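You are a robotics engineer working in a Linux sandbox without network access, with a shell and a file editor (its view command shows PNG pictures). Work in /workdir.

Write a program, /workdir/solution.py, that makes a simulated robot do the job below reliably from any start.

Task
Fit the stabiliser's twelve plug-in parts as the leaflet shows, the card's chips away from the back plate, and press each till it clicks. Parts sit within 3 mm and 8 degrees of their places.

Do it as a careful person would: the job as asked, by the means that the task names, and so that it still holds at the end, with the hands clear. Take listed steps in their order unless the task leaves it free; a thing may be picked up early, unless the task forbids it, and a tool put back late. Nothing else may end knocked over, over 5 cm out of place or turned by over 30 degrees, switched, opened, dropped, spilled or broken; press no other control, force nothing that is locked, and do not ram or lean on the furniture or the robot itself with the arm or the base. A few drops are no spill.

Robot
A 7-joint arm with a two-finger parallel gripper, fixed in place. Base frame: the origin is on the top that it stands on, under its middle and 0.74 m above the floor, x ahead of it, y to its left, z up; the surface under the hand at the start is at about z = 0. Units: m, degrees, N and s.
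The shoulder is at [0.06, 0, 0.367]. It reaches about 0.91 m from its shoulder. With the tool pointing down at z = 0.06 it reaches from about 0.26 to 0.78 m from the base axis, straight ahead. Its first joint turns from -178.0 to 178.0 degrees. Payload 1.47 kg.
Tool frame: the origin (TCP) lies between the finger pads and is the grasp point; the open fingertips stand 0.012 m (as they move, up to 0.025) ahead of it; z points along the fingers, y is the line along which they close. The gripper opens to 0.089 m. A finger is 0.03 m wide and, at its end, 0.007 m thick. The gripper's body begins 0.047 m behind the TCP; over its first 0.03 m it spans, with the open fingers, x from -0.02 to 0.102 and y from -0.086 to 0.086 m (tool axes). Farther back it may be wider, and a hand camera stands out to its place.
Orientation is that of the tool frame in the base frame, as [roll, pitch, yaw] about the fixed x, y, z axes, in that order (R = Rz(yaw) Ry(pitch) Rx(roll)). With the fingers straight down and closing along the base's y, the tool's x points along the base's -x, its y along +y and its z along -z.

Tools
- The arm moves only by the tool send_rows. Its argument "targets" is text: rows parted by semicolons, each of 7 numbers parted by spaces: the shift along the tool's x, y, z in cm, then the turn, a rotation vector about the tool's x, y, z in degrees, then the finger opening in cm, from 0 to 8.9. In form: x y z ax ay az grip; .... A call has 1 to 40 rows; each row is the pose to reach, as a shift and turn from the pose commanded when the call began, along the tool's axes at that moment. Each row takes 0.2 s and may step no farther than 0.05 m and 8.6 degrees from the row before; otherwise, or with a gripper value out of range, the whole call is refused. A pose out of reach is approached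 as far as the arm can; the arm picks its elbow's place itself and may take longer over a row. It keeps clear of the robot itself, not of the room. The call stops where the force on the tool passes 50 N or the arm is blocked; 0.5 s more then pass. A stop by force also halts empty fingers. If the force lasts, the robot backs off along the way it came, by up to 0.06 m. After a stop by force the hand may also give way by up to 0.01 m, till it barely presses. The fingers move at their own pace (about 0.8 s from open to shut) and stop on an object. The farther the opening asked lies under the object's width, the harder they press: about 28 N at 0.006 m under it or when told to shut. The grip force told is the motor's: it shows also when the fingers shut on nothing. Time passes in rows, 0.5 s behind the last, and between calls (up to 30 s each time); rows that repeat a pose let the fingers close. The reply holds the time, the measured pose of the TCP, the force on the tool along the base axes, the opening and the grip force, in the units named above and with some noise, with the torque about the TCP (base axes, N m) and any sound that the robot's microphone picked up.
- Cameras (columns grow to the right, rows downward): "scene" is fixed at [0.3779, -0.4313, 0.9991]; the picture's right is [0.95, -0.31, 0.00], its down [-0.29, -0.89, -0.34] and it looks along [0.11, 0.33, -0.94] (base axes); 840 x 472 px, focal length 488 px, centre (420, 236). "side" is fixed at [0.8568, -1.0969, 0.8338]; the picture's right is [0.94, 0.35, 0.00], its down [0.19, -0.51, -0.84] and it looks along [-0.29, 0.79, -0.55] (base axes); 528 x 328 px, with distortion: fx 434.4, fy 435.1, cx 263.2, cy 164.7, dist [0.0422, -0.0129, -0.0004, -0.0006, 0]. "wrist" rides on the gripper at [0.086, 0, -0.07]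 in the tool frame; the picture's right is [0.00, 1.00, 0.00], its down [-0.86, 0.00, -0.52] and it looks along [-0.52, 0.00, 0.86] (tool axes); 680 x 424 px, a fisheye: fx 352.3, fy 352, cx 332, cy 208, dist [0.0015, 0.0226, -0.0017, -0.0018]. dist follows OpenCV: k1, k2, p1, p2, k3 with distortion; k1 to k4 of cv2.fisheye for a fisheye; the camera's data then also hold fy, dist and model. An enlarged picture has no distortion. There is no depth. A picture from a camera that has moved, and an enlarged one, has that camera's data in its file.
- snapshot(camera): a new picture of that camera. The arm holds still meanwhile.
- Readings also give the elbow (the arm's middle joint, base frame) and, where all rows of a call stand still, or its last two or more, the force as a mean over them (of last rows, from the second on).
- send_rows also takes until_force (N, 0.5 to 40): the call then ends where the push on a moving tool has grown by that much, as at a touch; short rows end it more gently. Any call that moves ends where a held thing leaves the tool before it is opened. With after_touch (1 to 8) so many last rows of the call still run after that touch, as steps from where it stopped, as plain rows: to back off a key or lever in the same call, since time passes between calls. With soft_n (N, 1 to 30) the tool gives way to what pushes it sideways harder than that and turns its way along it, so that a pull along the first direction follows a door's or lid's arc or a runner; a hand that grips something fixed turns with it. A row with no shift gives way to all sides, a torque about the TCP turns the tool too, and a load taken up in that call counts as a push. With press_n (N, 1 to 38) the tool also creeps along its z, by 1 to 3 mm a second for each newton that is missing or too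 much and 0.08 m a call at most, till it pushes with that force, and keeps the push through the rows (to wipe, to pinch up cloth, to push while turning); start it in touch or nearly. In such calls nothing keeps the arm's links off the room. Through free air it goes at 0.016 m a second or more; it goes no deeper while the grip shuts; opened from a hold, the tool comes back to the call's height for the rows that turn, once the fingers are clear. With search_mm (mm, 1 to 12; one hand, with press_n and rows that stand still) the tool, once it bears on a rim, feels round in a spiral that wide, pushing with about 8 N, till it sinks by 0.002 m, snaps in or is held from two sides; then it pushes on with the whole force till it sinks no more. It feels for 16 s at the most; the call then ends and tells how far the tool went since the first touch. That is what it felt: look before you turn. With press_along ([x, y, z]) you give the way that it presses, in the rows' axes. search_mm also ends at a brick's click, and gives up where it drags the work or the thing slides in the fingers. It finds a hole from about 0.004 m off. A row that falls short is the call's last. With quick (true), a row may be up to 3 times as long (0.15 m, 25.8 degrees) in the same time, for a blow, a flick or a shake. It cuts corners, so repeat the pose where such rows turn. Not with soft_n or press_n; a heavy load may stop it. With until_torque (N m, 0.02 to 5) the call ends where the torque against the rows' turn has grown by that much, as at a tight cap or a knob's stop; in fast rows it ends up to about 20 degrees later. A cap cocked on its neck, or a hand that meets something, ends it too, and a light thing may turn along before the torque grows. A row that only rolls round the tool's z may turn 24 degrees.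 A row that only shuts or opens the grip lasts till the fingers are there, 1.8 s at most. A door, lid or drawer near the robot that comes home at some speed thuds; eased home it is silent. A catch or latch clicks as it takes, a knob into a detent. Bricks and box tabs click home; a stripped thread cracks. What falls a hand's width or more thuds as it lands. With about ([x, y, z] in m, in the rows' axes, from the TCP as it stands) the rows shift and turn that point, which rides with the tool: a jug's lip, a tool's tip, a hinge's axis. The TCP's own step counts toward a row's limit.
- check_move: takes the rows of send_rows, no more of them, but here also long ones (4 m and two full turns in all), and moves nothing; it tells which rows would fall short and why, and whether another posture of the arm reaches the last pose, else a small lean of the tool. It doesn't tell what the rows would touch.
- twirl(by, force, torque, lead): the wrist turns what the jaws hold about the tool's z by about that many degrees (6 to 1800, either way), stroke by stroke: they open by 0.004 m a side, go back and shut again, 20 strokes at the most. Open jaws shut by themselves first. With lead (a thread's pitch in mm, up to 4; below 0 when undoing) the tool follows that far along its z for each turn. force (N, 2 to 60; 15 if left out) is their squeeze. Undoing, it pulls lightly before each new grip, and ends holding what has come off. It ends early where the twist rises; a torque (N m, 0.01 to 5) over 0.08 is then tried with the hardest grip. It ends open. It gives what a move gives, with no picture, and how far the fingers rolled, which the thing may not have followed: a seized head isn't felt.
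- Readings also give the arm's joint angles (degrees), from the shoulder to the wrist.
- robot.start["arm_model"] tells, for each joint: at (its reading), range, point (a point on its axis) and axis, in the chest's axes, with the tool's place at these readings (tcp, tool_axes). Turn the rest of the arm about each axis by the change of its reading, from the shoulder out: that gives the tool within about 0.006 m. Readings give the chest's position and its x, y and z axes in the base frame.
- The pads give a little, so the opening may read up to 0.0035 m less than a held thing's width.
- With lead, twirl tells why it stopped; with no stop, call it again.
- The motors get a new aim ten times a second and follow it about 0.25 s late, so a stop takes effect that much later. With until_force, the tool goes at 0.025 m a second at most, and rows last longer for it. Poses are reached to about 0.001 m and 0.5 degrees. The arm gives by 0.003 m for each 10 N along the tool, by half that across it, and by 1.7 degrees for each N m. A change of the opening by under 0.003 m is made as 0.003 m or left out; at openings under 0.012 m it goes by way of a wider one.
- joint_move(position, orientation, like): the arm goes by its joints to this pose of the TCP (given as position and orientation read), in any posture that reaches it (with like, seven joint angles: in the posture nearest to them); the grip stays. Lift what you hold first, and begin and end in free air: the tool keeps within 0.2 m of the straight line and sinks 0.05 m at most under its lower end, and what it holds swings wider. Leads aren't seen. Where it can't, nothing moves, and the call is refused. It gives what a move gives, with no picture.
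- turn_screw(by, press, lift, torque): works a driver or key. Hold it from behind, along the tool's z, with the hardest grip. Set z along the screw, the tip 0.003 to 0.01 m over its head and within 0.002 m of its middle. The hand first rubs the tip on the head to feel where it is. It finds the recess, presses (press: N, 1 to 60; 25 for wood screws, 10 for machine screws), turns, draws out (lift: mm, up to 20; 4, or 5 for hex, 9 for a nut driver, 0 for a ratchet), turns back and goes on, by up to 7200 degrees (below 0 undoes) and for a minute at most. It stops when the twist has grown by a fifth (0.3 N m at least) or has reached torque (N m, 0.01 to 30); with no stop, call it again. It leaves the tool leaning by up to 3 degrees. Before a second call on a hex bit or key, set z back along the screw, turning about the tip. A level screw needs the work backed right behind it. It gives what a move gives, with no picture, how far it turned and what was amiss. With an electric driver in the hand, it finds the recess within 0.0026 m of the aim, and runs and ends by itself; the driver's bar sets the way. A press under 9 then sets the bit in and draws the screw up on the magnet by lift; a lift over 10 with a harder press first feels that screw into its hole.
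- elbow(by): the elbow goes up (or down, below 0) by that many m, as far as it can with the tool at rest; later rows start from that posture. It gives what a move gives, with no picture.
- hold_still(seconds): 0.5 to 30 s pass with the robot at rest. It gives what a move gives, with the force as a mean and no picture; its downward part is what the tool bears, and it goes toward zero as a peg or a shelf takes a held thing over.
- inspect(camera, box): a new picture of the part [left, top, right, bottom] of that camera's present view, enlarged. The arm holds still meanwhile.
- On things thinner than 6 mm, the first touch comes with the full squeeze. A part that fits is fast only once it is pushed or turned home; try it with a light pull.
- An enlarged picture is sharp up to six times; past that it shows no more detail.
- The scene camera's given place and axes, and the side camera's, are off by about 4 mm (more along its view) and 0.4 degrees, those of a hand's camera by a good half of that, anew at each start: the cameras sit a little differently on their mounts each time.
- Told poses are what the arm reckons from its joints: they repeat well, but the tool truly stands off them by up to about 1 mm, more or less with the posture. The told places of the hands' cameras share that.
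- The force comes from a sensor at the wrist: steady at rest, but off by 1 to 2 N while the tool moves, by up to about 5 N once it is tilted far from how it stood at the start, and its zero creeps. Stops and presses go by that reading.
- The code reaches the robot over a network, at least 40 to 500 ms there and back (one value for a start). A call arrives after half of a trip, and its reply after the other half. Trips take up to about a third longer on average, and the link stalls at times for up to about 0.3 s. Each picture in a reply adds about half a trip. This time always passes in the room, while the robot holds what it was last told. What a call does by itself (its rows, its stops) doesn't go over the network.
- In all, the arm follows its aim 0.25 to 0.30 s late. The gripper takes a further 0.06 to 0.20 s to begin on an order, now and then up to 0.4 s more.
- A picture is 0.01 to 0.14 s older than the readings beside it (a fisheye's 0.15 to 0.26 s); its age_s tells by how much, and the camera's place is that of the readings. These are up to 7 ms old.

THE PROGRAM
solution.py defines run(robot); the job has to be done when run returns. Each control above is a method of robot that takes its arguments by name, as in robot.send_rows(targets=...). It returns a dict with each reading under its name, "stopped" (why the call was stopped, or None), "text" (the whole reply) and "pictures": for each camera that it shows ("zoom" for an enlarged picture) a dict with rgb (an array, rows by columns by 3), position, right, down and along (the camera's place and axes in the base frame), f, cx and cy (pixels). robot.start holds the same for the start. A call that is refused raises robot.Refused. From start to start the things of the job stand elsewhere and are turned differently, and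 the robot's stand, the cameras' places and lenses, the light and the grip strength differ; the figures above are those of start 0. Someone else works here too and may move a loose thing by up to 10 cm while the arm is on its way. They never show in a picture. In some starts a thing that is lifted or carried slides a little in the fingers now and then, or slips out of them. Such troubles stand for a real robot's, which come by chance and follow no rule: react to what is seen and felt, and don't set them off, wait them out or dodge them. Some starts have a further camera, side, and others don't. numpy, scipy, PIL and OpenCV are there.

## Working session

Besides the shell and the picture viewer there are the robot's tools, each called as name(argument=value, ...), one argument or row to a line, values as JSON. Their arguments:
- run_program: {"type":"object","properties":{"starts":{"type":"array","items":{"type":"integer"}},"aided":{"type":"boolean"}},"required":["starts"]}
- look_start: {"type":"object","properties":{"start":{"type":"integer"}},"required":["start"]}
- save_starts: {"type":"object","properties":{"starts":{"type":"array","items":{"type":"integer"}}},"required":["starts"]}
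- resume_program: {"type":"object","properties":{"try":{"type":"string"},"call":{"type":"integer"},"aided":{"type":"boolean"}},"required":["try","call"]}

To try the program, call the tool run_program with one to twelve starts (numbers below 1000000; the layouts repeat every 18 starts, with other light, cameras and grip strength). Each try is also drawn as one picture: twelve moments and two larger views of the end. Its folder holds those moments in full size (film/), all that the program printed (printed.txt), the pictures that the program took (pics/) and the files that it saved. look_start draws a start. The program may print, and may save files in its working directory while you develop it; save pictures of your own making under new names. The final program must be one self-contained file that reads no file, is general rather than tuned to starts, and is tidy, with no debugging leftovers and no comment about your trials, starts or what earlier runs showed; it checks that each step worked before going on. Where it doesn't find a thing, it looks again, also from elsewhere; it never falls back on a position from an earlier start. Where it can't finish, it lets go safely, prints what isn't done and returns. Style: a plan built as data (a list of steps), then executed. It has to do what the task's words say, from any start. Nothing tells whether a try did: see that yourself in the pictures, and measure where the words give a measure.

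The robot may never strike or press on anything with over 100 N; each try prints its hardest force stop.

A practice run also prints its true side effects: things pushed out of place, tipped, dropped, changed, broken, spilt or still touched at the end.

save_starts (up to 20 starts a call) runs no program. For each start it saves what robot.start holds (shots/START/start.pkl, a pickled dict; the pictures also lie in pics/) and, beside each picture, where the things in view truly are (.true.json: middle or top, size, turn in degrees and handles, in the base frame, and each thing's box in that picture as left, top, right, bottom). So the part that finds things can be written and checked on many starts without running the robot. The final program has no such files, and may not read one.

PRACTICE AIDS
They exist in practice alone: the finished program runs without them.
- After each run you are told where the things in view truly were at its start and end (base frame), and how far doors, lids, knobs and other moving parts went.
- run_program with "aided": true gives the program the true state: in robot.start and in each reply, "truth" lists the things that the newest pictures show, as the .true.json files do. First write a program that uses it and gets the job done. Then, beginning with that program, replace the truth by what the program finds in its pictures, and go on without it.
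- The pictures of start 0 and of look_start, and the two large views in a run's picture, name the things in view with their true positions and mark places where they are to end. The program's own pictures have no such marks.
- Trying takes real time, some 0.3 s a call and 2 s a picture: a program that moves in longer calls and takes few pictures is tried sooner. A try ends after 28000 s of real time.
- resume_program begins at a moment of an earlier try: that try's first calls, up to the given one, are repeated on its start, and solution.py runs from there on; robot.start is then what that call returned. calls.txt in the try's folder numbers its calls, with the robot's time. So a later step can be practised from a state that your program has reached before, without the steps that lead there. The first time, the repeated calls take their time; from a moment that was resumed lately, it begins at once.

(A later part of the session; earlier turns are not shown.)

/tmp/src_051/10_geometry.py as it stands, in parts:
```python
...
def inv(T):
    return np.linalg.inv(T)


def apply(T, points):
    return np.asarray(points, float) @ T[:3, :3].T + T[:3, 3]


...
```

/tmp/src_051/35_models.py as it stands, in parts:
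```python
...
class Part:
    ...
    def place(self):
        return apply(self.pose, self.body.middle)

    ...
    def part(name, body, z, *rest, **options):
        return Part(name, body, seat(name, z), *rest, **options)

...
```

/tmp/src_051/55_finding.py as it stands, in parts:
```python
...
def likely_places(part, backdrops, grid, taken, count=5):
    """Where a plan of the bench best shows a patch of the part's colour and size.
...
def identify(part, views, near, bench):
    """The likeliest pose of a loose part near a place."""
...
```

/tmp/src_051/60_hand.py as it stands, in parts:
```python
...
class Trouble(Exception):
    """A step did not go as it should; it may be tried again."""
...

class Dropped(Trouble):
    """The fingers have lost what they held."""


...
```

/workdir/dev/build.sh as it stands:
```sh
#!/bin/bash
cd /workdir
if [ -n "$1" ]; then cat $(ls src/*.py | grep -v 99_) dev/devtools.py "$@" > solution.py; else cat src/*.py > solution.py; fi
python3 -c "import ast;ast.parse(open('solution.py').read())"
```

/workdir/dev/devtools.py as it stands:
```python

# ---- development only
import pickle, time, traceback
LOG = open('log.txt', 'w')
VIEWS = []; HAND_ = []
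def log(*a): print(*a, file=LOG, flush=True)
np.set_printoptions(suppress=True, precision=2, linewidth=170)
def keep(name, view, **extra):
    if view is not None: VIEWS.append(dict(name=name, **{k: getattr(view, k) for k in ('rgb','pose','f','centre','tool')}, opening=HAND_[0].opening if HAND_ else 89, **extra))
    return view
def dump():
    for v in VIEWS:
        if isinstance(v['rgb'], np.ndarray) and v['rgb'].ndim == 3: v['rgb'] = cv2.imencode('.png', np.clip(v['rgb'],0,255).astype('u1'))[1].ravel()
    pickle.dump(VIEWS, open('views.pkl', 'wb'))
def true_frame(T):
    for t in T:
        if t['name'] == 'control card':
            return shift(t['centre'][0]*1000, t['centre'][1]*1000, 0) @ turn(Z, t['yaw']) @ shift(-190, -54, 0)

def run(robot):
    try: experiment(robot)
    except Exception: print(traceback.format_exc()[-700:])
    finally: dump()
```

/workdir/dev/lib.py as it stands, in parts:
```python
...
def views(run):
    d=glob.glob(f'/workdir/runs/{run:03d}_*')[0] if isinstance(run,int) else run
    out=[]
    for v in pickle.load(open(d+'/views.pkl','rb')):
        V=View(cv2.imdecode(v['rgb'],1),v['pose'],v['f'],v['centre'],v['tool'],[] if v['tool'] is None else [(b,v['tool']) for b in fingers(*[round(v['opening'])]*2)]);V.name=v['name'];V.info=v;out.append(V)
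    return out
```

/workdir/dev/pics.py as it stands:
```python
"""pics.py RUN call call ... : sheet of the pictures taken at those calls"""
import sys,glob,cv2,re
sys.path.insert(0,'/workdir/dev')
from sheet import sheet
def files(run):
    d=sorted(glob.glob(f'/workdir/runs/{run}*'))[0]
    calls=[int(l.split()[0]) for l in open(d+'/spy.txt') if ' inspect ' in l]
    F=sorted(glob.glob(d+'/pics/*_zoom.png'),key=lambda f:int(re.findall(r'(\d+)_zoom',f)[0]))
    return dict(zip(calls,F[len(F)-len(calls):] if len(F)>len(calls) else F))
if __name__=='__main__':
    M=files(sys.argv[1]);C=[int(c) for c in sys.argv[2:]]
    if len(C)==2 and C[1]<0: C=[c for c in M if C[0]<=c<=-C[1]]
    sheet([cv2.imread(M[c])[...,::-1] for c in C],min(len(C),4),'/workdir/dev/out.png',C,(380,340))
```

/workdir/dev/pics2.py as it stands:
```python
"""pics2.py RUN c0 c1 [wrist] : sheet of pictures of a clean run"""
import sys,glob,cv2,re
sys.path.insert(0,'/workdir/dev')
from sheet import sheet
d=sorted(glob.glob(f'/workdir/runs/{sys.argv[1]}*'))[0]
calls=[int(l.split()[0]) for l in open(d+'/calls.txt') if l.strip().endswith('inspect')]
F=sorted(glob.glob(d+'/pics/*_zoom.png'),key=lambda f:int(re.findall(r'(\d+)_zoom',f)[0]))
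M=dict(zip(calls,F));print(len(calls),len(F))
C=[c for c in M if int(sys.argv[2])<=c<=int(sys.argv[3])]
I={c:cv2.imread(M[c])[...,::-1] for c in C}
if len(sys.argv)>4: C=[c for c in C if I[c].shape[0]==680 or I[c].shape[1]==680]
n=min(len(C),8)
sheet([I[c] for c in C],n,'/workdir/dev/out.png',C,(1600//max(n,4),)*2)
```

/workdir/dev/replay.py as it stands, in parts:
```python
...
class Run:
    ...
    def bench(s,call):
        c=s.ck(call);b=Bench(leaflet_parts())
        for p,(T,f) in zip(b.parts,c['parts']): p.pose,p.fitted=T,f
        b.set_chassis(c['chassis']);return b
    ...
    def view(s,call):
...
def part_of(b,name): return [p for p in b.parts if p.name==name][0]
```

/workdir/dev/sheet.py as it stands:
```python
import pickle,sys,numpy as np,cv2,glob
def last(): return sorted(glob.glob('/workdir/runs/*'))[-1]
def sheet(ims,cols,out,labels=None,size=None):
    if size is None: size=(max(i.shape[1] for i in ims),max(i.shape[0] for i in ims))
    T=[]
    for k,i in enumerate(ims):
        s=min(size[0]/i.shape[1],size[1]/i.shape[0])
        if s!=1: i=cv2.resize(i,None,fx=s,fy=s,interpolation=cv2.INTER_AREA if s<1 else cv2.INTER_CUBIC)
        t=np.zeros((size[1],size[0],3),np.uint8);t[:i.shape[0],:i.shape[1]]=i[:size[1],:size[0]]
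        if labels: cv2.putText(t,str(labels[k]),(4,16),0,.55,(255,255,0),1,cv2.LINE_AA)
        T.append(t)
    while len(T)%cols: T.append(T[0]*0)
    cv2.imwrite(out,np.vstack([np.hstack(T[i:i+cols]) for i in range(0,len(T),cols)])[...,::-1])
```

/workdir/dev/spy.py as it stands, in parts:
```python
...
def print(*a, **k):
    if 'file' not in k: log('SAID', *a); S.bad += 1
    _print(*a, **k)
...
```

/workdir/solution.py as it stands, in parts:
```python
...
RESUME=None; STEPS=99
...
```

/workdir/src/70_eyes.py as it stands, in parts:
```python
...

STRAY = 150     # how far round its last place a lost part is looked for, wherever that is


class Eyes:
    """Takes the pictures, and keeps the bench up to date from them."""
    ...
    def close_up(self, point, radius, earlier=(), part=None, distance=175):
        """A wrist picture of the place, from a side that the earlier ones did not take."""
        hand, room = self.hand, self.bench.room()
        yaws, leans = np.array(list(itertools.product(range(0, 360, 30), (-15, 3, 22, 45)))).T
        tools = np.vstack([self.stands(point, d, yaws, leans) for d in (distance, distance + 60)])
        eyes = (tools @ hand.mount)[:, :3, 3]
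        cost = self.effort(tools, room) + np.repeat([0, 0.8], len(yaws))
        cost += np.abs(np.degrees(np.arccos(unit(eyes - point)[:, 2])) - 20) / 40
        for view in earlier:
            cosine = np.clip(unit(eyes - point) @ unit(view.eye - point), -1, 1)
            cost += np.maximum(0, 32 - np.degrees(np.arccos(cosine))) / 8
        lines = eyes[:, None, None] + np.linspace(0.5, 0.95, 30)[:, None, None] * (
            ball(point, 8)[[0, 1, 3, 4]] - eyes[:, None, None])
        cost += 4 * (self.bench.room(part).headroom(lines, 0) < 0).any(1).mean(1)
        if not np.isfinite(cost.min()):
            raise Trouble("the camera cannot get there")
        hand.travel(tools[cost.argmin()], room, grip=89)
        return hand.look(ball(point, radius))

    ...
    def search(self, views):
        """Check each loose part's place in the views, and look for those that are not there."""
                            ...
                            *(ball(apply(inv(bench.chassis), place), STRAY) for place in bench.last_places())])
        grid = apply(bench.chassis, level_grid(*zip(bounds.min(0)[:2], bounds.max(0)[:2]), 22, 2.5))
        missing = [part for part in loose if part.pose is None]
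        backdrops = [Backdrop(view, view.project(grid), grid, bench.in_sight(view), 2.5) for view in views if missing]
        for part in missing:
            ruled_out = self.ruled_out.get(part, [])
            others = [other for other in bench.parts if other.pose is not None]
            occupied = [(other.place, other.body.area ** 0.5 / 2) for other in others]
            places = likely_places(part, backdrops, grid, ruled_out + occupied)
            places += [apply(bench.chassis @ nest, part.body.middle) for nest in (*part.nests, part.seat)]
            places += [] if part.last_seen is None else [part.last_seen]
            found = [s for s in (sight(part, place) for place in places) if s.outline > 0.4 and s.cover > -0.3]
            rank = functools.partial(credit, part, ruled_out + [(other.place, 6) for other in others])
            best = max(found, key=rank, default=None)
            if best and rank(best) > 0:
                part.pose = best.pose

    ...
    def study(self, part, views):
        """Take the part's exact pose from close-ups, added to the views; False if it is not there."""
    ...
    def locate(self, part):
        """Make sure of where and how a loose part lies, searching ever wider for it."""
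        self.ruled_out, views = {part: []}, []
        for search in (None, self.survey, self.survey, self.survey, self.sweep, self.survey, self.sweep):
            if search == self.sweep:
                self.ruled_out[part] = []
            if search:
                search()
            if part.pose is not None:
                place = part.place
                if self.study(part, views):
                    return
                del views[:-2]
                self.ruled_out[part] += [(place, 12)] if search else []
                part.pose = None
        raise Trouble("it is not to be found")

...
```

```bash
cd /workdir && cat dev/lib.py | head -20 && cat > dev/w1.py <<'EOF'
from replay import *
from sheet import sheet
np.set_printoptions(suppress=True,precision=1,linewidth=200)
R=Run('052_start252');b=R.bench(300);p=part_of(b,'black relay');p.last_seen=p.place;p.pose=None
C=[c for c in R.M if 271<c<=305];V=[R.view(c) for c in C];print(C)
loc=lambda x:apply(inv(b.chassis),x)
import lib,replay
G=identify.__globals__
_lp=G['likely_places'];_id=G['identify']
def lp(*a,**k):
    r=_lp(*a,**k);print('likely',[loc(x)[:2].round() for x in r]);return r
def idf(part,views,near,bench):
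    s=_id(part,views,near,bench);print(' ',loc(near),[C[i] for i,v in enumerate(V) if v is views[0]],'%.2f %.2f %.2f'%(s.outline,s.merit,s.cover),loc(apply(s.pose,part.body.middle)));return s
G['likely_places']=lp;G['identify']=idf
e=Eyes(None,b);e.search(V);print(loc(p.place))
sheet([np.clip(v.rgb,0,255).astype('u1') for v in V],6,'/workdir/dev/out.png',C,(266,266))
EOF
cd dev && timeout 300 python3 -u w1.py
```

```text
import glob,pickle,sys,time,json,os
sys.path.insert(0,'/workdir/dev')
for _f in sorted(glob.glob(os.environ.get('SRC','/workdir/src')+'/*.py')): exec(compile(open(_f).read(),_f,'exec'))
from sheet import sheet,last
np.set_printoptions(suppress=True,precision=2,linewidth=170)
def start(s): return pickle.load(open(f'/workdir/shots/{s}/start.pkl','rb'))
def views(run):
    d=glob.glob(f'/workdir/runs/{run:03d}_*')[0] if isinstance(run,int) else run
    out=[]
    for v in pickle.load(open(d+'/views.pkl','rb')):
        V=View(cv2.imdecode(v['rgb'],1),v['pose'],v['f'],v['centre'],v['tool'],[] if v['tool'] is None else [(b,v['tool']) for b in fingers(*[round(v['opening'])]*2)]);V.name=v['name'];V.info=v;out.append(V)
    return out
[274, 277, 281, 284, 287, 290, 293, 296, 299, 302, 305]
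likely [array([-333., -292.]), array([-395., -220.]), array([-340., -267.]), array([-375., -235.]), array([-350., -242.])]
  [-332.5 -292.2   22. ] [281] 0.37 0.44 0.81 [-347.2 -279.1    9.7]
  [-395.  -219.7   22. ] [281] 0.43 0.51 0.86 [-391.  -229.7    9.5]
  [-340.  -267.2   22. ] [281] 0.35 0.42 0.89 [-354.3 -271.8   10. ]
  [-375.  -234.7   22. ] [281] 0.37 0.45 0.86 [-375.9 -244.6    9.8]
  [-350.  -242.2   22. ] [281] 0.33 0.41 0.87 [-360.3 -252.8    9.6]
  [ 9.   3.8 45. ] [302] 0.57 0.79 -0.31 [ 9.4  3.3 46.2]
  [  40.3 -249.7   18.8] [274] 0.08 0.11 -1.00 [  24.7 -266.9   19.1]
[-391.  -229.7    9.5]
```

View /workdir/dev/out.png

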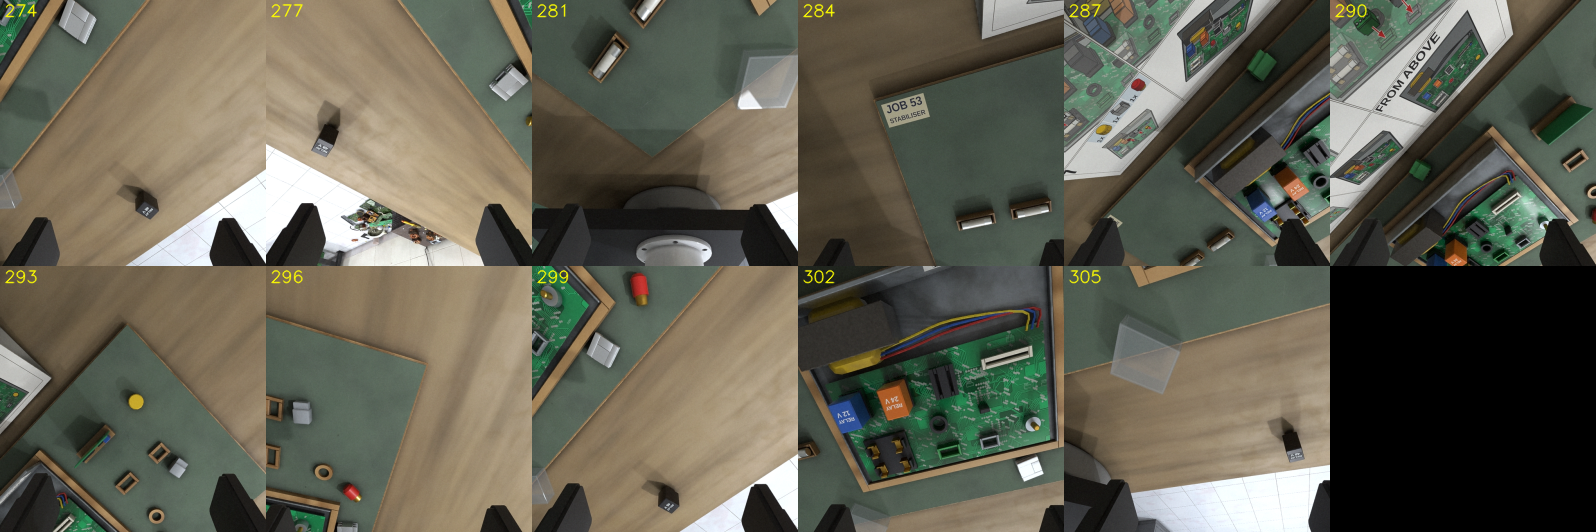

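```bash
cd /workdir && python3 - <<'EOF'
def sub(path, old, new):
    s = open(path).read()
    assert s.count(old) == 1, (path, old, s.count(old))
    open(path, 'w').write(s.replace(old, new))
E = 'src/70_eyes.py'
sub(E, '''            places = likely_places(part, backdrops, grid, ruled_out + occupied)
''', '''            places = likely_places(part, backdrops, grid, [UNDER_STAND, *ruled_out, *occupied])
''')
sub(E, '''STRAY = 150     # how far round its last place a lost part is looked for, wherever that is
''', '''STRAY = 150     # how far round its last place a lost part is looked for, wherever that is
UNDER_STAND = (np.zeros(3), 160)
''')
sub(E, '''            raise Trouble("the camera cannot get there")''', '''            raise OutOfSight("the camera cannot get there")''')
sub(E, '''                if self.study(part, views):
                    return
''', '''                with contextlib.suppress(OutOfSight):
                    if self.study(part, views):
                        return
''')
sub('src/60_hand.py', '''class Dropped(Trouble):''', '''class OutOfSight(Trouble):
    """The wrist camera cannot be brought to see a place."""


class Dropped(Trouble):''')
EOF
cd dev && timeout 300 python3 -u w1.py
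```

```text
[274, 277, 281, 284, 287, 290, 293, 296, 299, 302, 305]
likely [array([ -15., -337.]), array([70., 40.]), array([32., 40.]), array([135., 198.]), array([210., 198.])]
  [ -15.  -337.2   22. ] [277] 0.91 1.09 0.07 [ -14.6 -335.4   18.5]
  [70.  40.3 22. ] [302] 0.46 0.52 -0.02 [62.4 44.2 54. ]
  [32.5 40.3 22. ] [302] 0.46 0.57 -0.16 [38.5 44.7 58.9]
  [135.  197.8  22. ] [290] 0.42 0.42 -1.00 [130.8 202.   95.7]
  [210.  197.8  22. ] [293] 0.42 0.41 0.03 [210.8 184.4  74.8]
  [ 9.   3.8 45. ] [302] 0.57 0.79 -0.31 [ 9.4  3.3 46.2]
  [  40.3 -249.7   18.8] [274] 0.08 0.11 -1.00 [  24.7 -266.9   19.1]
[ -14.6 -335.4   18.5]
```

```bash
cd /workdir && dev/build.sh && awk 'length>120' solution.py | wc -l && grep -c "spy\|RESUME\|open(" solution.py; md5sum solution.py
```

```text
0
0
59ec424c962d3317c4aca033a3cae448  solution.py
```

run_program(
  starts=[253,254,255,256,257,258],
)

```text
start 253: the program ran to its end; ended at 1541 s after 881 calls; force stops 0; side effects: none; picture: runs/053_start253/film.png
truly, at the start (base frame, m): blue relay middle [0.424, 0.12, 0.022], turned 22.0 degrees; orange relay middle [0.425, 0.046, 0.022], turned 20.0 degrees; black relay middle [0.65, -0.081, 0.022], turned 21.0 degrees; cartridge fuse middle [0.385, -0.046, 0.023], turned -45.0 degrees; cartridge fuse middle [0.336, 0.004, 0.023], turned -45.0 degrees; fuse cover middle [0.32, -0.066, 0.023], turned 33.0 degrees; control card middle [0.712, -0.25, 0.034], turned -45.0 degrees; green link block middle [0.75, -0.237, 0.018], turned -166.0 degrees; grey link block middle [0.488, -0.316, 0.018], turned -64.0 degrees; pilot lamp middle [0.675, -0.371, 0.019], turned -144.0 degrees; heat sink middle [0.778, -0.302, 0.016], turned -173.0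 degrees; trimmer cap middle [0.725, -0.31, 0.019], turned 69.0 degrees; stabiliser leaflet middle [0.721, 0.028, 0.133], turned -45.0 degrees; stabiliser chassis middle [0.539, -0.154, 0.036], turned -45.0 degrees; stabiliser job board middle [0.53, -0.163, 0.011], turned -45.0 degrees
truly, at the end (base frame, m): blue relay middle [0.482, -0.091, 0.045], turned 135.0 degrees; orange relay middle [0.515, -0.125, 0.045], turned 135.0 degrees; black relay middle [0.548, -0.158, 0.045], turned -46.0 degrees; cartridge fuse middle [0.455, -0.136, 0.036], turned -45.0 degrees; cartridge fuse middle [0.436, -0.155, 0.036], turned 135.0 degrees; fuse cover middle [0.446, -0.146, 0.035], turned 45.0 degrees; control card middle [0.595, -0.2, 0.046], turned -45.0 degrees; green link block middle [0.485, -0.202, 0.035], turned -44.0 degrees; grey link block middle [0.518, -0.235, 0.035], turned -45.0 degrees; pilot lamp middle [0.507, -0.175, 0.036], turned 127.0 degrees; heat sink middle [0.546, -0.207, 0.036], turned -45.0 degrees; trimmer cap middle [0.559, -0.262, 0.041], turned 16.0 degrees
orange relay: it slipped out of the fingers
black relay: it slipped out of the fingers
black relay: it slipped out of the fingers
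black relay: it slipped out of the fingers
green link block: it slipped out of the fingers
All twelve parts are fitted.

start 254: the program ran to its end; ended at 1054 s after 590 calls; force stops 0; side effects: none; picture: runs/053_start254/film.png
truly, at the start (base frame, m): blue relay middle [0.302, 0.194, 0.022], turned -152.0 degrees; orange relay middle [0.1, 0.424, 0.022], turned 120.0 degrees; black relay middle [0.213, 0.398, 0.022], turned 171.0 degrees; cartridge fuse middle [0.205, 0.29, 0.023], turned 0.0 degrees; cartridge fuse middle [0.135, 0.29, 0.023], turned 0.0 degrees; fuse cover middle [0.168, 0.232, 0.023], turned 168.0 degrees; control card middle [0.58, 0.376, 0.034], turned 0.0 degrees; green link block middle [0.6, 0.302, 0.018], turned -71.0 degrees; grey link block middle [0.556, 0.164, 0.018], turned -160.0 degrees; pilot lamp middle [0.621, 0.256, 0.019], turned 67.0 degrees; heat sink middle [0.584, 0.197, 0.016], turned -9.0 degrees; trimmer cap middle [0.679, 0.261, 0.019], turned -149.0 degrees; stabiliser job board middle [0.39, 0.31, 0.011], turned 0.0 degrees; stabiliser chassis middle [0.39, 0.322, 0.036], turned 0.0 degrees
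truly, at the end (base frame, m): blue relay middle [0.305, 0.326, 0.045], turned 0.0 degrees; orange relay middle [0.352, 0.326, 0.045], turned 0.0 degrees; black relay middle [0.399, 0.326, 0.045], turned 0.0 degrees; cartridge fuse middle [0.319, 0.275, 0.036], turned 0.0 degrees; cartridge fuse middle [0.318, 0.249, 0.036], turned 180.0 degrees; fuse cover middle [0.318, 0.262, 0.035], turned -90.0 degrees; control card middle [0.462, 0.329, 0.046], turned 0.0 degrees; green link block middle [0.385, 0.25, 0.035], turned -180.0 degrees; grey link block middle [0.432, 0.25, 0.035], turned 0.0 degrees; pilot lamp middle [0.382, 0.285, 0.036], turned -124.0 degrees; heat sink middle [0.432, 0.29, 0.036], turned -180.0 degrees; trimmer cap middle [0.48, 0.26, 0.041], turned 79.0 degrees
All twelve parts are fitted.

start 255: the program ran to its end; ended at 1186 s after 712 calls; force stops 0; side effects: none; picture: runs/053_start255/film.png
truly, at the start (base frame, m): blue relay middle [0.272, 0.199, 0.022], turned 9.0 degrees; orange relay middle [0.215, 0.301, 0.022], turned 78.0 degrees; black relay middle [0.46, 0.408, 0.022], turned 86.0 degrees; cartridge fuse middle [0.255, 0.24, 0.023], turned 0.0 degrees; cartridge fuse middle [0.185, 0.24, 0.023], turned 0.0 degrees; fuse cover middle [0.231, 0.135, 0.023], turned -64.0 degrees; control card middle [0.63, 0.326, 0.034], turned 0.0 degrees; green link block middle [0.592, 0.378, 0.018], turned 58.0 degrees; grey link block middle [0.695, 0.327, 0.018], turned -47.0 degrees; pilot lamp middle [0.64, 0.174, 0.019], turned -126.0 degrees; heat sink middle [0.632, 0.115, 0.016], turned 152.0 degrees; trimmer cap middle [0.665, 0.375, 0.019], turned 114.0 degrees; stabiliser job board middle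 [0.44, 0.26, 0.011], turned 0.0 degrees
truly, at the end (base frame, m): blue relay middle [0.355, 0.276, 0.045], turned 0.0 degrees; orange relay middle [0.402, 0.275, 0.046], turned 0.0 degrees; black relay middle [0.449, 0.276, 0.045], turned 0.0 degrees; cartridge fuse middle [0.368, 0.199, 0.036], turned 0.0 degrees; cartridge fuse middle [0.369, 0.225, 0.036], turned 0.0 degrees; fuse cover middle [0.368, 0.212, 0.035], turned -90.0 degrees; control card middle [0.512, 0.279, 0.046], turned 0.0 degrees; green link block middle [0.435, 0.2, 0.035], turned 180.0 degrees; grey link block middle [0.482, 0.2, 0.035], turned 179.0 degrees; pilot lamp middle [0.432, 0.235, 0.036], turned 58.0 degrees; heat sink middle [0.482, 0.24, 0.036], turned -180.0 degrees; trimmer cap middle [0.53, 0.21, 0.041], turned 17.0 degrees
orange relay: it slipped out of the fingers
trimmer cap: it slipped out of the fingers
heat sink: it slipped out of the fingers
All twelve parts are fitted.

start 256: the program ran to its end; ended at 1104 s after 633 calls; force stops 0; side effects: none; picture: runs/053_start256/film.png
truly, at the start (base frame, m): blue relay middle [0.408, 0.151, 0.022], turned 51.0 degrees; orange relay middle [0.25, 0.27, 0.022], turned 102.0 degrees; black relay middle [0.339, 0.343, 0.022], turned 76.0 degrees; cartridge fuse middle [0.305, 0.24, 0.023], turned 0.0 degrees; cartridge fuse middle [0.235, 0.24, 0.023], turned 0.0 degrees; fuse cover middle [0.3, 0.168, 0.023], turned 0.0 degrees; control card middle [0.68, 0.326, 0.034], turned 0.0 degrees; green link block middle [0.571, 0.395, 0.018], turned -20.0 degrees; grey link block middle [0.769, 0.367, 0.018], turned 91.0 degrees; pilot lamp middle [0.638, 0.082, 0.008], turned -124.0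 degrees; heat sink middle [0.585, 0.145, 0.016], turned 11.0 degrees; trimmer cap middle [0.721, 0.288, 0.019], turned 140.0 degrees; stabiliser chassis middle [0.49, 0.272, 0.036], turned 0.0 degrees; stabiliser leaflet middle [0.476, 0.53, 0.133], turned -1.0 degrees; stabiliser job board middle [0.49, 0.26, 0.011], turned 0.0 degrees
truly, at the end (base frame, m): blue relay middle [0.405, 0.277, 0.045], turned -180.0 degrees; orange relay middle [0.452, 0.276, 0.045], turned 0.0 degrees; black relay middle [0.499, 0.275, 0.046], turned 180.0 degrees; cartridge fuse middle [0.418, 0.225, 0.036], turned 180.0 degrees; cartridge fuse middle [0.418, 0.199, 0.036], turned 0.0 degrees; fuse cover middle [0.418, 0.212, 0.035], turned 90.0 degrees; control card middle [0.562, 0.279, 0.046], turned 0.0 degrees; green link block middle [0.485, 0.2, 0.035], turned 0.0 degrees; grey link block middle [0.532, 0.2, 0.035], turned 0.0 degrees; pilot lamp middle [0.482, 0.235, 0.036], turned -178.0 degrees; heat sink middle [0.532, 0.24, 0.036], turned 0.0 degrees; trimmer cap middle [0.58, 0.21, 0.041], turned -113.0 degrees
All twelve parts are fitted.

start 257: the program ran to its end; ended at 997 s after 620 calls; force stops 0; side effects: none; picture: runs/053_start257/film.png
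truly, at the start (base frame, m): blue relay middle [0.246, 0.366, 0.022], turned 41.0 degrees; orange relay middle [0.26, 0.301, 0.022], turned 145.0 degrees; black relay middle [0.326, 0.356, 0.022], turned 85.0 degrees; cartridge fuse middle [0.305, 0.24, 0.023], turned 0.0 degrees; cartridge fuse middle [0.235, 0.24, 0.023], turned 0.0 degrees; fuse cover middle [0.275, 0.15, 0.023], turned -93.0 degrees; control card middle [0.68, 0.326, 0.034], turned 0.0 degrees; green link block middle [0.7, 0.377, 0.018], turned -158.0 degrees; grey link block middle [0.508, 0.152, 0.018], turned 72.0 degrees; pilot lamp middle [0.568, 0.125, 0.019], turned 26.0 degrees; heat sink middle [0.617, 0.147, 0.016], turned -163.0 degrees; trimmer cap middle [0.726, 0.294, 0.019], turned -76.0 degrees; stabiliser chassis middle [0.49, 0.272, 0.036], turned 0.0 degrees; stabiliser leaflet middle [0.49, 0.53, 0.133], turned 0.0 degrees; stabiliser job board middle [0.49, 0.26, 0.011], turned 0.0 degrees
truly, at the end (base frame, m): blue relay middle [0.405, 0.276, 0.045], turned -180.0 degrees; orange relay middle [0.452, 0.277, 0.045], turned 180.0 degrees; black relay middle [0.499, 0.276, 0.045], turned 0.0 degrees; cartridge fuse middle [0.419, 0.199, 0.036], turned 0.0 degrees; cartridge fuse middle [0.419, 0.225, 0.036], turned 0.0 degrees; fuse cover middle [0.418, 0.212, 0.035], turned 0.0 degrees; control card middle [0.562, 0.279, 0.046], turned 0.0 degrees; green link block middle [0.485, 0.2, 0.035], turned -180.0 degrees; grey link block middle [0.532, 0.2, 0.035], turned -180.0 degrees; pilot lamp middle [0.482, 0.235, 0.036], turned -125.0 degrees; heat sink middle [0.532, 0.24, 0.036], turned 180.0 degrees; trimmer cap middle [0.58, 0.21, 0.041], turned -125.0 degrees
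All twelve parts are fitted.

start 258: the program ran to its end; ended at 1582 s after 730 calls; force stops 0; side effects: none; picture: runs/053_start258/film.png
truly, at the start (base frame, m): blue relay middle [0.503, -0.146, 0.022], turned -151.0 degrees; orange relay middle [0.742, -0.111, 0.022], turned 88.0 degrees; black relay middle [0.72, -0.274, 0.022], turned 84.0 degrees; cartridge fuse middle [0.695, -0.24, 0.023], turned -180.0 degrees; cartridge fuse middle [0.765, -0.24, 0.023], turned -180.0 degrees; fuse cover middle [0.663, -0.112, 0.023], turned -50.0 degrees; control card middle [0.32, -0.326, 0.034], turned 180.0 degrees; green link block middle [0.668, -0.274, 0.018], turned -134.0 degrees; grey link block middle [0.233, -0.369, 0.018], turned -107.0 degrees; pilot lamp middle [0.448, -0.146, 0.019], turned -96.0 degrees; heat sink middle [0.285, -0.384, 0.016], turned -156.0 degrees; trimmer cap middle [0.37, -0.111, 0.019], turned -16.0 degrees
truly, at the end (base frame, m): blue relay middle [0.595, -0.277, 0.045], turned 180.0 degrees; orange relay middle [0.548, -0.277, 0.045], turned 179.0 degrees; black relay middle [0.501, -0.276, 0.045], turned -1.0 degrees; cartridge fuse middle [0.582, -0.225, 0.036], turned 180.0 degrees; cartridge fuse middle [0.583, -0.199, 0.037], turned 180.0 degrees; fuse cover middle [0.582, -0.212, 0.035], turned -90.0 degrees; control card middle [0.438, -0.279, 0.046], turned 180.0 degrees; green link block middle [0.515, -0.2, 0.035], turned 0.0 degrees; grey link block middle [0.468, -0.2, 0.035], turned 0.0 degrees; pilot lamp middle [0.518, -0.235, 0.036], turned 69.0 degrees; heat sink middle [0.468, -0.24, 0.036], turned 0.0 degrees; trimmer cap middle [0.42, -0.21, 0.041], turned -117.0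 degrees
heat sink: it slipped out of the fingers
All twelve parts are fitted.
```

run_program(
  starts=[259,260,261,262,263,264],
)

```text
start 259: the program ran to its end; ended at 1251 s after 673 calls; force stops 0; side effects: none; picture: runs/054_start259/film.png
truly, at the start (base frame, m): blue relay middle [0.53, 0.408, 0.022], turned -63.0 degrees; orange relay middle [0.725, 0.338, 0.022], turned -164.0 degrees; black relay middle [0.625, 0.309, 0.022], turned -56.0 degrees; cartridge fuse middle [0.59, 0.392, 0.023], turned -135.0 degrees; cartridge fuse middle [0.64, 0.442, 0.023], turned -135.0 degrees; fuse cover middle [0.437, 0.42, 0.023], turned 146.0 degrees; control card middle [0.386, 0.066, 0.034], turned -135.0 degrees; green link block middle [0.385, 0.131, 0.018], turned -60.0 degrees; grey link block middle [0.248, 0.168, 0.018], turned 175.0 degrees; pilot lamp middle [0.295, 0.263, 0.019], turned -56.0 degrees; heat sink middle [0.334, -0.015, 0.016], turned -163.0 degrees; trimmer cap middle [0.233, 0.217, 0.019], turned -119.0 degrees; stabiliser chassis middle [0.482, 0.239, 0.036], turned -135.0 degrees; stabiliser job board middle [0.474, 0.247, 0.011], turned -135.0 degrees; stabiliser leaflet middle [0.664, 0.057, 0.133], turned -135.0 degrees
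truly, at the end (base frame, m): blue relay middle [0.545, 0.296, 0.045], turned 45.0 degrees; orange relay middle [0.512, 0.263, 0.045], turned 45.0 degrees; black relay middle [0.479, 0.23, 0.045], turned 45.0 degrees; cartridge fuse middle [0.5, 0.323, 0.036], turned -135.0 degrees; cartridge fuse middle [0.482, 0.342, 0.036], turned -135.0 degrees; fuse cover middle [0.491, 0.333, 0.035], turned 135.0 degrees; control card middle [0.437, 0.183, 0.046], turned -135.0 degrees; green link block middle [0.435, 0.294, 0.035], turned 45.0 degrees; grey link block middle [0.402, 0.26, 0.035], turned -135.0 degrees; pilot lamp middle [0.462, 0.271, 0.036], turned 22.0 degrees; heat sink middle [0.43, 0.232, 0.036], turned -135.0 degrees; trimmer cap middle [0.375, 0.219, 0.041], turned 96.0 degrees
All twelve parts are fitted.

start 260: the program ran to its end; ended at 1060 s after 600 calls; force stops 0; side effects: none; picture: runs/054_start260/film.png
truly, at the start (base frame, m): blue relay middle [0.342, 0.13, 0.022], turned 142.0 degrees; orange relay middle [0.211, 0.315, 0.03], turned 0.0 degrees; black relay middle [0.339, 0.292, 0.022], turned 145.0 degrees; cartridge fuse middle [0.305, 0.24, 0.023], turned 0.0 degrees; cartridge fuse middle [0.235, 0.24, 0.023], turned 0.0 degrees; fuse cover middle [0.274, 0.16, 0.023], turned -46.0 degrees; control card middle [0.68, 0.326, 0.034], turned 0.0 degrees; green link block middle [0.703, 0.4, 0.018], turned -12.0 degrees; grey link block middle [0.592, 0.135, 0.018], turned 123.0 degrees; pilot lamp middle [0.658, 0.091, 0.013], turned -96.0 degrees; heat sink middle [0.484, 0.143, 0.016], turned 118.0 degrees; trimmer cap middle [0.74, 0.334, 0.019], turned 68.0 degrees
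truly, at the end (base frame, m): blue relay middle [0.405, 0.276, 0.045], turned 0.0 degrees; orange relay middle [0.452, 0.276, 0.045], turned 0.0 degrees; black relay middle [0.499, 0.276, 0.045], turned 0.0 degrees; cartridge fuse middle [0.418, 0.225, 0.036], turned 0.0 degrees; cartridge fuse middle [0.418, 0.199, 0.037], turned 0.0 degrees; fuse cover middle [0.418, 0.212, 0.035], turned 0.0 degrees; control card middle [0.562, 0.278, 0.046], turned 0.0 degrees; green link block middle [0.485, 0.2, 0.035], turned -180.0 degrees; grey link block middle [0.532, 0.2, 0.035], turned -180.0 degrees; pilot lamp middle [0.482, 0.235, 0.036], turned -86.0 degrees; heat sink middle [0.532, 0.24, 0.036], turned -180.0 degrees; trimmer cap middle [0.58, 0.21, 0.041], turned 70.0 degrees
grey link block: the fingers did not close on it
All twelve parts are fitted.

start 261: the program ran to its end; ended at 1292 s after 703 calls; force stops 0; side effects: none; picture: runs/054_start261/film.png
truly, at the start (base frame, m): blue relay middle [0.272, 0.144, 0.022], turned 166.0 degrees; orange relay middle [0.25, 0.329, 0.022], turned -175.0 degrees; black relay middle [0.311, 0.369, 0.018], turned 90.0 degrees; cartridge fuse middle [0.305, 0.19, 0.023], turned 0.0 degrees; cartridge fuse middle [0.235, 0.19, 0.023], turned 0.0 degrees; fuse cover middle [0.384, 0.08, 0.023], turned 172.0 degrees; control card middle [0.68, 0.276, 0.034], turned 0.0 degrees; green link block middle [0.67, 0.31, 0.018], turned -43.0 degrees; grey link block middle [0.734, 0.339, 0.018], turned -118.0 degrees; pilot lamp middle [0.626, 0.074, 0.019], turned -140.0 degrees; heat sink middle [0.769, 0.285, 0.016], turned -59.0 degrees; trimmer cap middle [0.757, 0.197, 0.019],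 turned 141.0 degrees; stabiliser leaflet middle [0.49, 0.48, 0.133], turned 0.0 degrees; stabiliser chassis middle [0.49, 0.222, 0.036], turned 0.0 degrees; stabiliser job board middle [0.49, 0.21, 0.011], turned 0.0 degrees
truly, at the end (base frame, m): blue relay middle [0.405, 0.225, 0.045], turned 180.0 degrees; orange relay middle [0.452, 0.225, 0.045], turned -179.0 degrees; black relay middle [0.499, 0.226, 0.045], turned 0.0 degrees; cartridge fuse middle [0.418, 0.175, 0.036], turned 0.0 degrees; cartridge fuse middle [0.418, 0.149, 0.036], turned 0.0 degrees; fuse cover middle [0.418, 0.162, 0.035], turned -180.0 degrees; control card middle [0.562, 0.229, 0.046], turned 0.0 degrees; green link block middle [0.485, 0.15, 0.035], turned -180.0 degrees; grey link block middle [0.532, 0.15, 0.035], turned 180.0 degrees; pilot lamp middle [0.482, 0.185, 0.036], turned 50.0 degrees; heat sink middle [0.532, 0.19, 0.036], turned 0.0 degrees; trimmer cap middle [0.58, 0.16, 0.041], turned 12.0 degrees
orange relay: it no longer lies where it was seen
All twelve parts are fitted.

start 262: the program ran to its end; ended at 1297 s after 715 calls; force stops 0; side effects: none; picture: runs/054_start262/film.png
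truly, at the start (base frame, m): blue relay middle [0.286, 0.239, 0.022], turned 50.0 degrees; orange relay middle [0.169, 0.448, 0.022], turned 21.0 degrees; black relay middle [0.419, 0.449, 0.022], turned 73.0 degrees; cartridge fuse middle [0.255, 0.29, 0.023], turned 0.0 degrees; cartridge fuse middle [0.185, 0.29, 0.023], turned 0.0 degrees; fuse cover middle [0.262, 0.172, 0.023], turned -173.0 degrees; control card middle [0.63, 0.376, 0.034], turned 0.0 degrees; green link block middle [0.495, 0.444, 0.018], turned 104.0 degrees; grey link block middle [0.67, 0.43, 0.018], turned -171.0 degrees; pilot lamp middle [0.727, 0.242, 0.019], turned -126.0 degrees; heat sink middle [0.59, 0.227, 0.016], turned 167.0 degrees; trimmer cap middle [0.649, 0.232, 0.019], turned -86.0 degrees; stabiliser chassis middle [0.44, 0.322, 0.036], turned 0.0 degrees; stabiliser job board middle [0.44, 0.31, 0.011], turned 0.0 degrees
truly, at the end (base frame, m): blue relay middle [0.355, 0.326, 0.045], turned 0.0 degrees; orange relay middle [0.404, 0.326, 0.046], turned -1.0 degrees; black relay middle [0.449, 0.326, 0.045], turned -1.0 degrees; cartridge fuse middle [0.368, 0.275, 0.036], turned 0.0 degrees; cartridge fuse middle [0.368, 0.249, 0.036], turned 0.0 degrees; fuse cover middle [0.368, 0.262, 0.035], turned -90.0 degrees; control card middle [0.512, 0.329, 0.046], turned -1.0 degrees; green link block middle [0.435, 0.25, 0.035], turned 179.0 degrees; grey link block middle [0.482, 0.25, 0.035], turned 0.0 degrees; pilot lamp middle [0.432, 0.285, 0.036], turned 76.0 degrees; heat sink middle [0.482, 0.29, 0.036], turned 0.0 degrees; trimmer cap middle [0.53, 0.26, 0.041], turned 176.0 degrees
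All twelve parts are fitted.

start 263: the program ran to its end; ended at 1747 s after 930 calls; force stops 0; side effects: none; picture: runs/054_start263/film.png
truly, at the start (base frame, m): blue relay middle [0.41, 0.126, 0.022], turned 99.0 degrees; orange relay middle [0.39, 0.165, 0.022], turned -16.0 degrees; black relay middle [0.476, 0.114, 0.022], turned 64.0 degrees; cartridge fuse middle [0.385, 0.025, 0.023], turned -45.0 degrees; cartridge fuse middle [0.336, 0.074, 0.023], turned -45.0 degrees; fuse cover middle [0.331, -0.023, 0.023], turned -45.0 degrees; control card middle [0.712, -0.179, 0.034], turned -45.0 degrees; green link block middle [0.673, -0.197, 0.018], turned 37.0 degrees; grey link block middle [0.72, -0.229, 0.018], turned 126.0 degrees; pilot lamp middle [0.563, -0.321, 0.019], turned -100.0 degrees; heat sink middle [0.504, -0.256, 0.016], turned -14.0 degrees; trimmer cap middle [0.609, -0.309, 0.019], turned -116.0 degrees; stabiliser chassis middle [0.539, -0.083, 0.036], turned -45.0 degrees; stabiliser job board middle [0.53, -0.092, 0.011], turned -45.0 degrees; stabiliser leaflet middle [0.712, 0.101, 0.133], turned -45.0 degrees
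truly, at the end (base frame, m): blue relay middle [0.482, -0.02, 0.045], turned -45.0 degrees; orange relay middle [0.515, -0.054, 0.045], turned -46.0 degrees; black relay middle [0.548, -0.087, 0.045], turned -44.0 degrees; cartridge fuse middle [0.455, -0.066, 0.036], turned 135.0 degrees; cartridge fuse middle [0.436, -0.084, 0.036], turned 135.0 degrees; fuse cover middle [0.446, -0.075, 0.035], turned 45.0 degrees; control card middle [0.595, -0.129, 0.046], turned -45.0 degrees; green link block middle [0.485, -0.131, 0.035], turned 135.0 degrees; grey link block middle [0.518, -0.164, 0.035], turned 135.0 degrees; pilot lamp middle [0.507, -0.104, 0.036], turned -118.0 degrees; heat sink middle [0.546, -0.136, 0.036], turned -45.0 degrees; trimmer cap middle [0.559, -0.191, 0.041], turned 160.0 degrees
orange relay: it is not to be found
orange relay: it is not to be found
All twelve parts are fitted.

start 264: the program ran to its end; ended at 1077 s after 641 calls; force stops 0; side effects: none; picture: runs/054_start264/film.png
truly, at the start (base frame, m): blue relay middle [0.251, 0.161, 0.022], turned 95.0 degrees; orange relay middle [0.171, 0.28, 0.022], turned -176.0 degrees; black relay middle [0.289, 0.334, 0.022], turned -71.0 degrees; cartridge fuse middle [0.255, 0.24, 0.023], turned 0.0 degrees; cartridge fuse middle [0.185, 0.24, 0.023], turned 0.0 degrees; fuse cover middle [0.169, 0.386, 0.023], turned -13.0 degrees; control card middle [0.63, 0.326, 0.034], turned 0.0 degrees; green link block middle [0.626, 0.361, 0.018], turned -16.0 degrees; grey link block middle [0.537, 0.115, 0.018], turned 35.0 degrees; pilot lamp middle [0.633, 0.123, 0.019], turned 93.0 degrees; heat sink middle [0.729, 0.241, 0.016], turned -16.0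 degrees; trimmer cap middle [0.714, 0.328, 0.019], turned -176.0 degrees; stabiliser job board middle [0.44, 0.26, 0.011], turned 0.0 degrees; stabiliser chassis middle [0.44, 0.272, 0.036], turned 0.0 degrees
truly, at the end (base frame, m): blue relay middle [0.355, 0.276, 0.045], turned 0.0 degrees; orange relay middle [0.402, 0.276, 0.045], turned 0.0 degrees; black relay middle [0.449, 0.276, 0.045], turned -1.0 degrees; cartridge fuse middle [0.368, 0.225, 0.036], turned 0.0 degrees; cartridge fuse middle [0.369, 0.199, 0.036], turned 0.0 degrees; fuse cover middle [0.368, 0.212, 0.035], turned -91.0 degrees; control card middle [0.512, 0.279, 0.046], turned -1.0 degrees; green link block middle [0.435, 0.2, 0.035], turned 0.0 degrees; grey link block middle [0.482, 0.2, 0.035], turned 0.0 degrees; pilot lamp middle [0.432, 0.235, 0.036], turned -150.0 degrees; heat sink middle [0.482, 0.24, 0.036], turned 0.0 degrees; trimmer cap middle [0.53, 0.21, 0.041], turned -175.0 degrees
blue relay: the arm fell short of its aim
All twelve parts are fitted.
```

View /workdir/runs/054_start263/film.png

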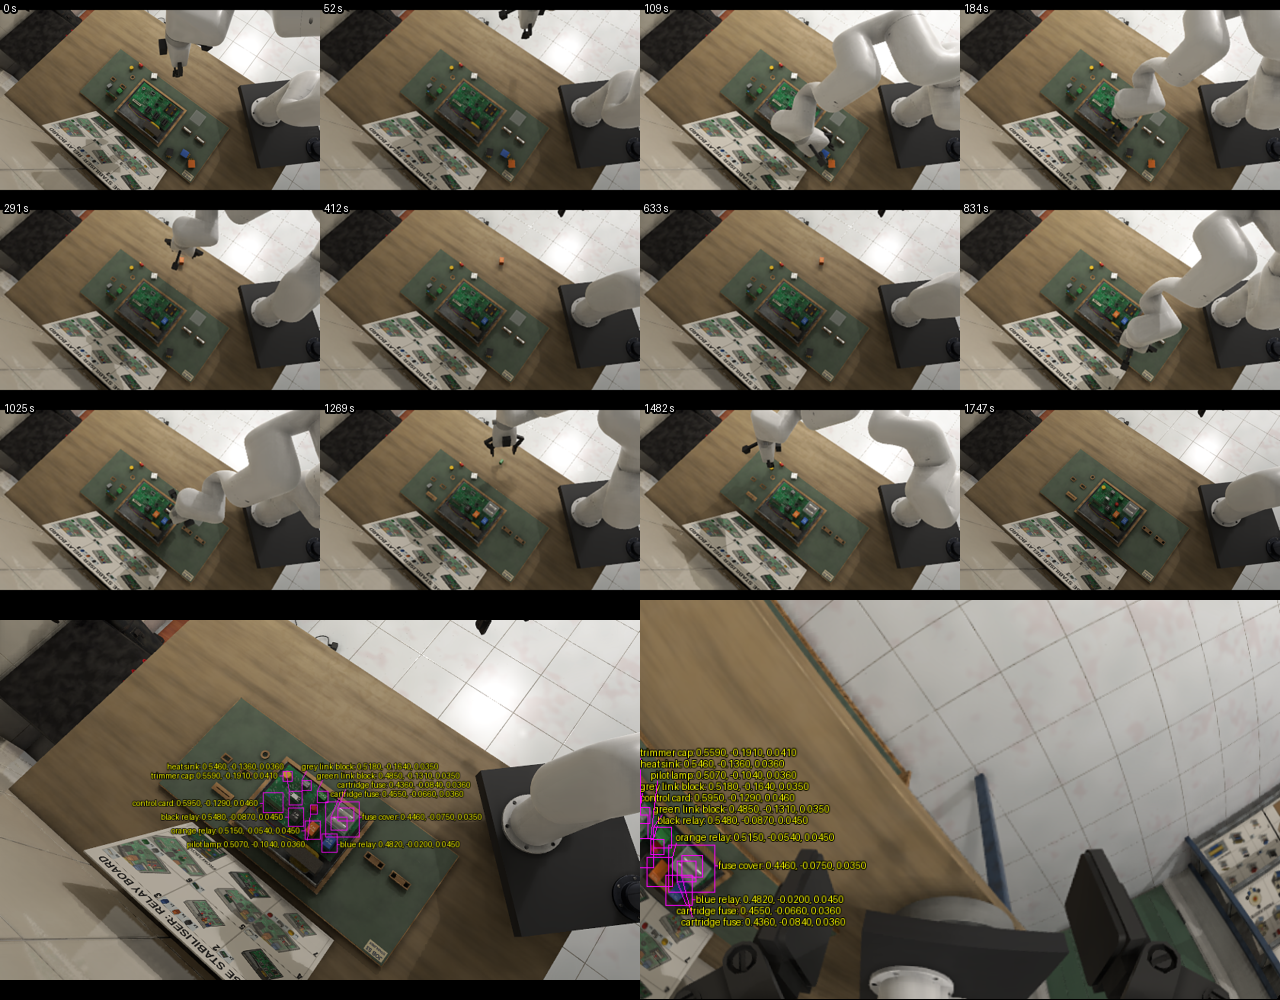

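View /workdir/runs/054_start262/film.png

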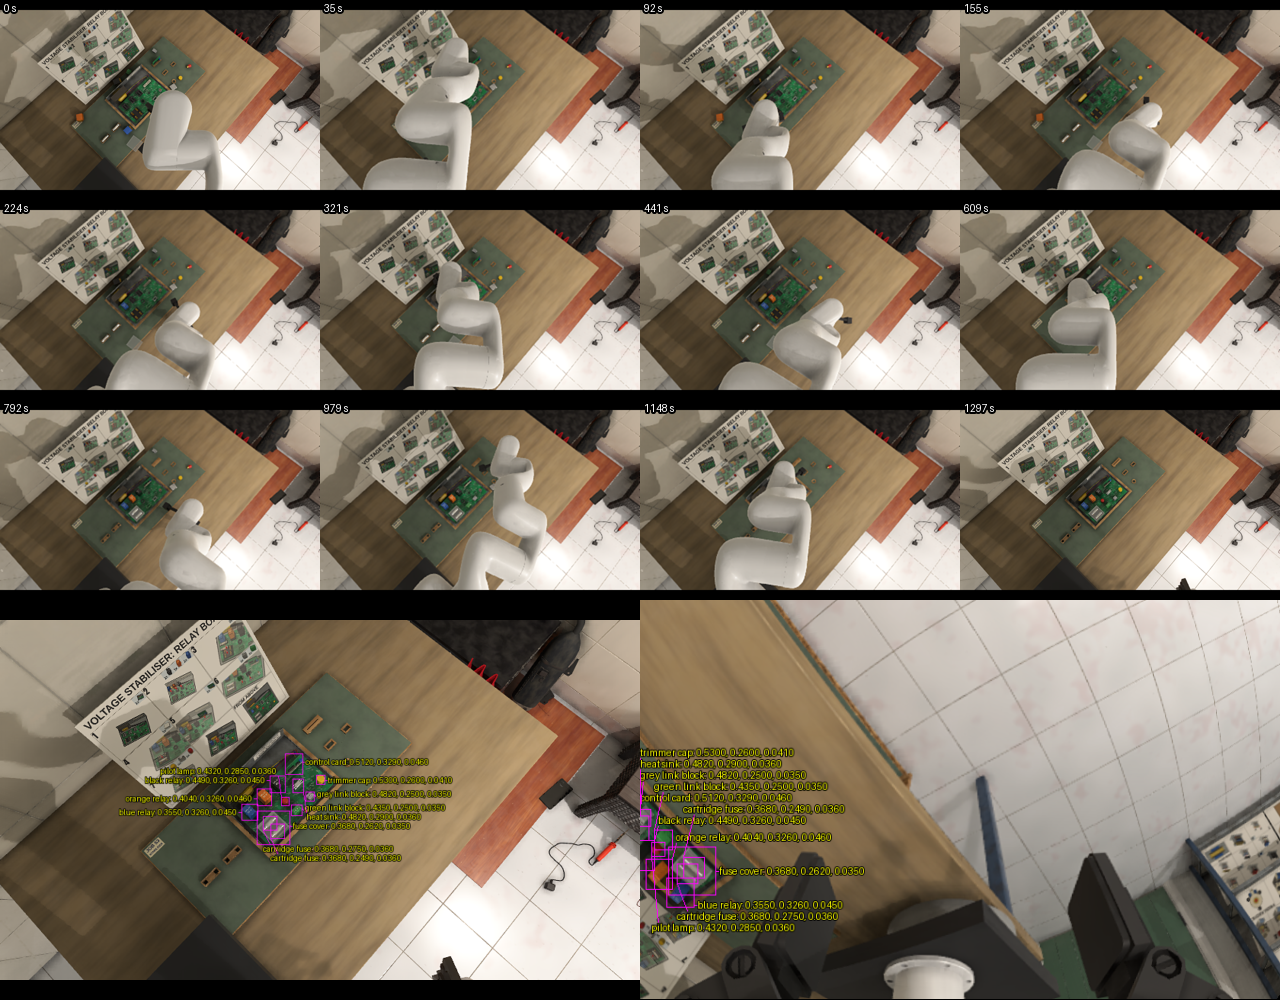

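```bash
cd /workdir && cp solution.py /tmp/solution_054.py && cp -r src /tmp/src_054 && python3 dev/pics2.py 054_start263 100 480 w; ls runs/054_start263 runs/054_start263/film
```

```text
251 251
runs/054_start263:
calls.txt
film
film.png
pics
printed.txt
solution.py

runs/054_start263/film:
00_0s.png
01_52s.png
02_109s.png
03_184s.png
04_291s.png
05_412s.png
06_633s.png
07_831s.png
08_1025s.png
09_1269s.png
10_1482s.png
11_1747s.png
```

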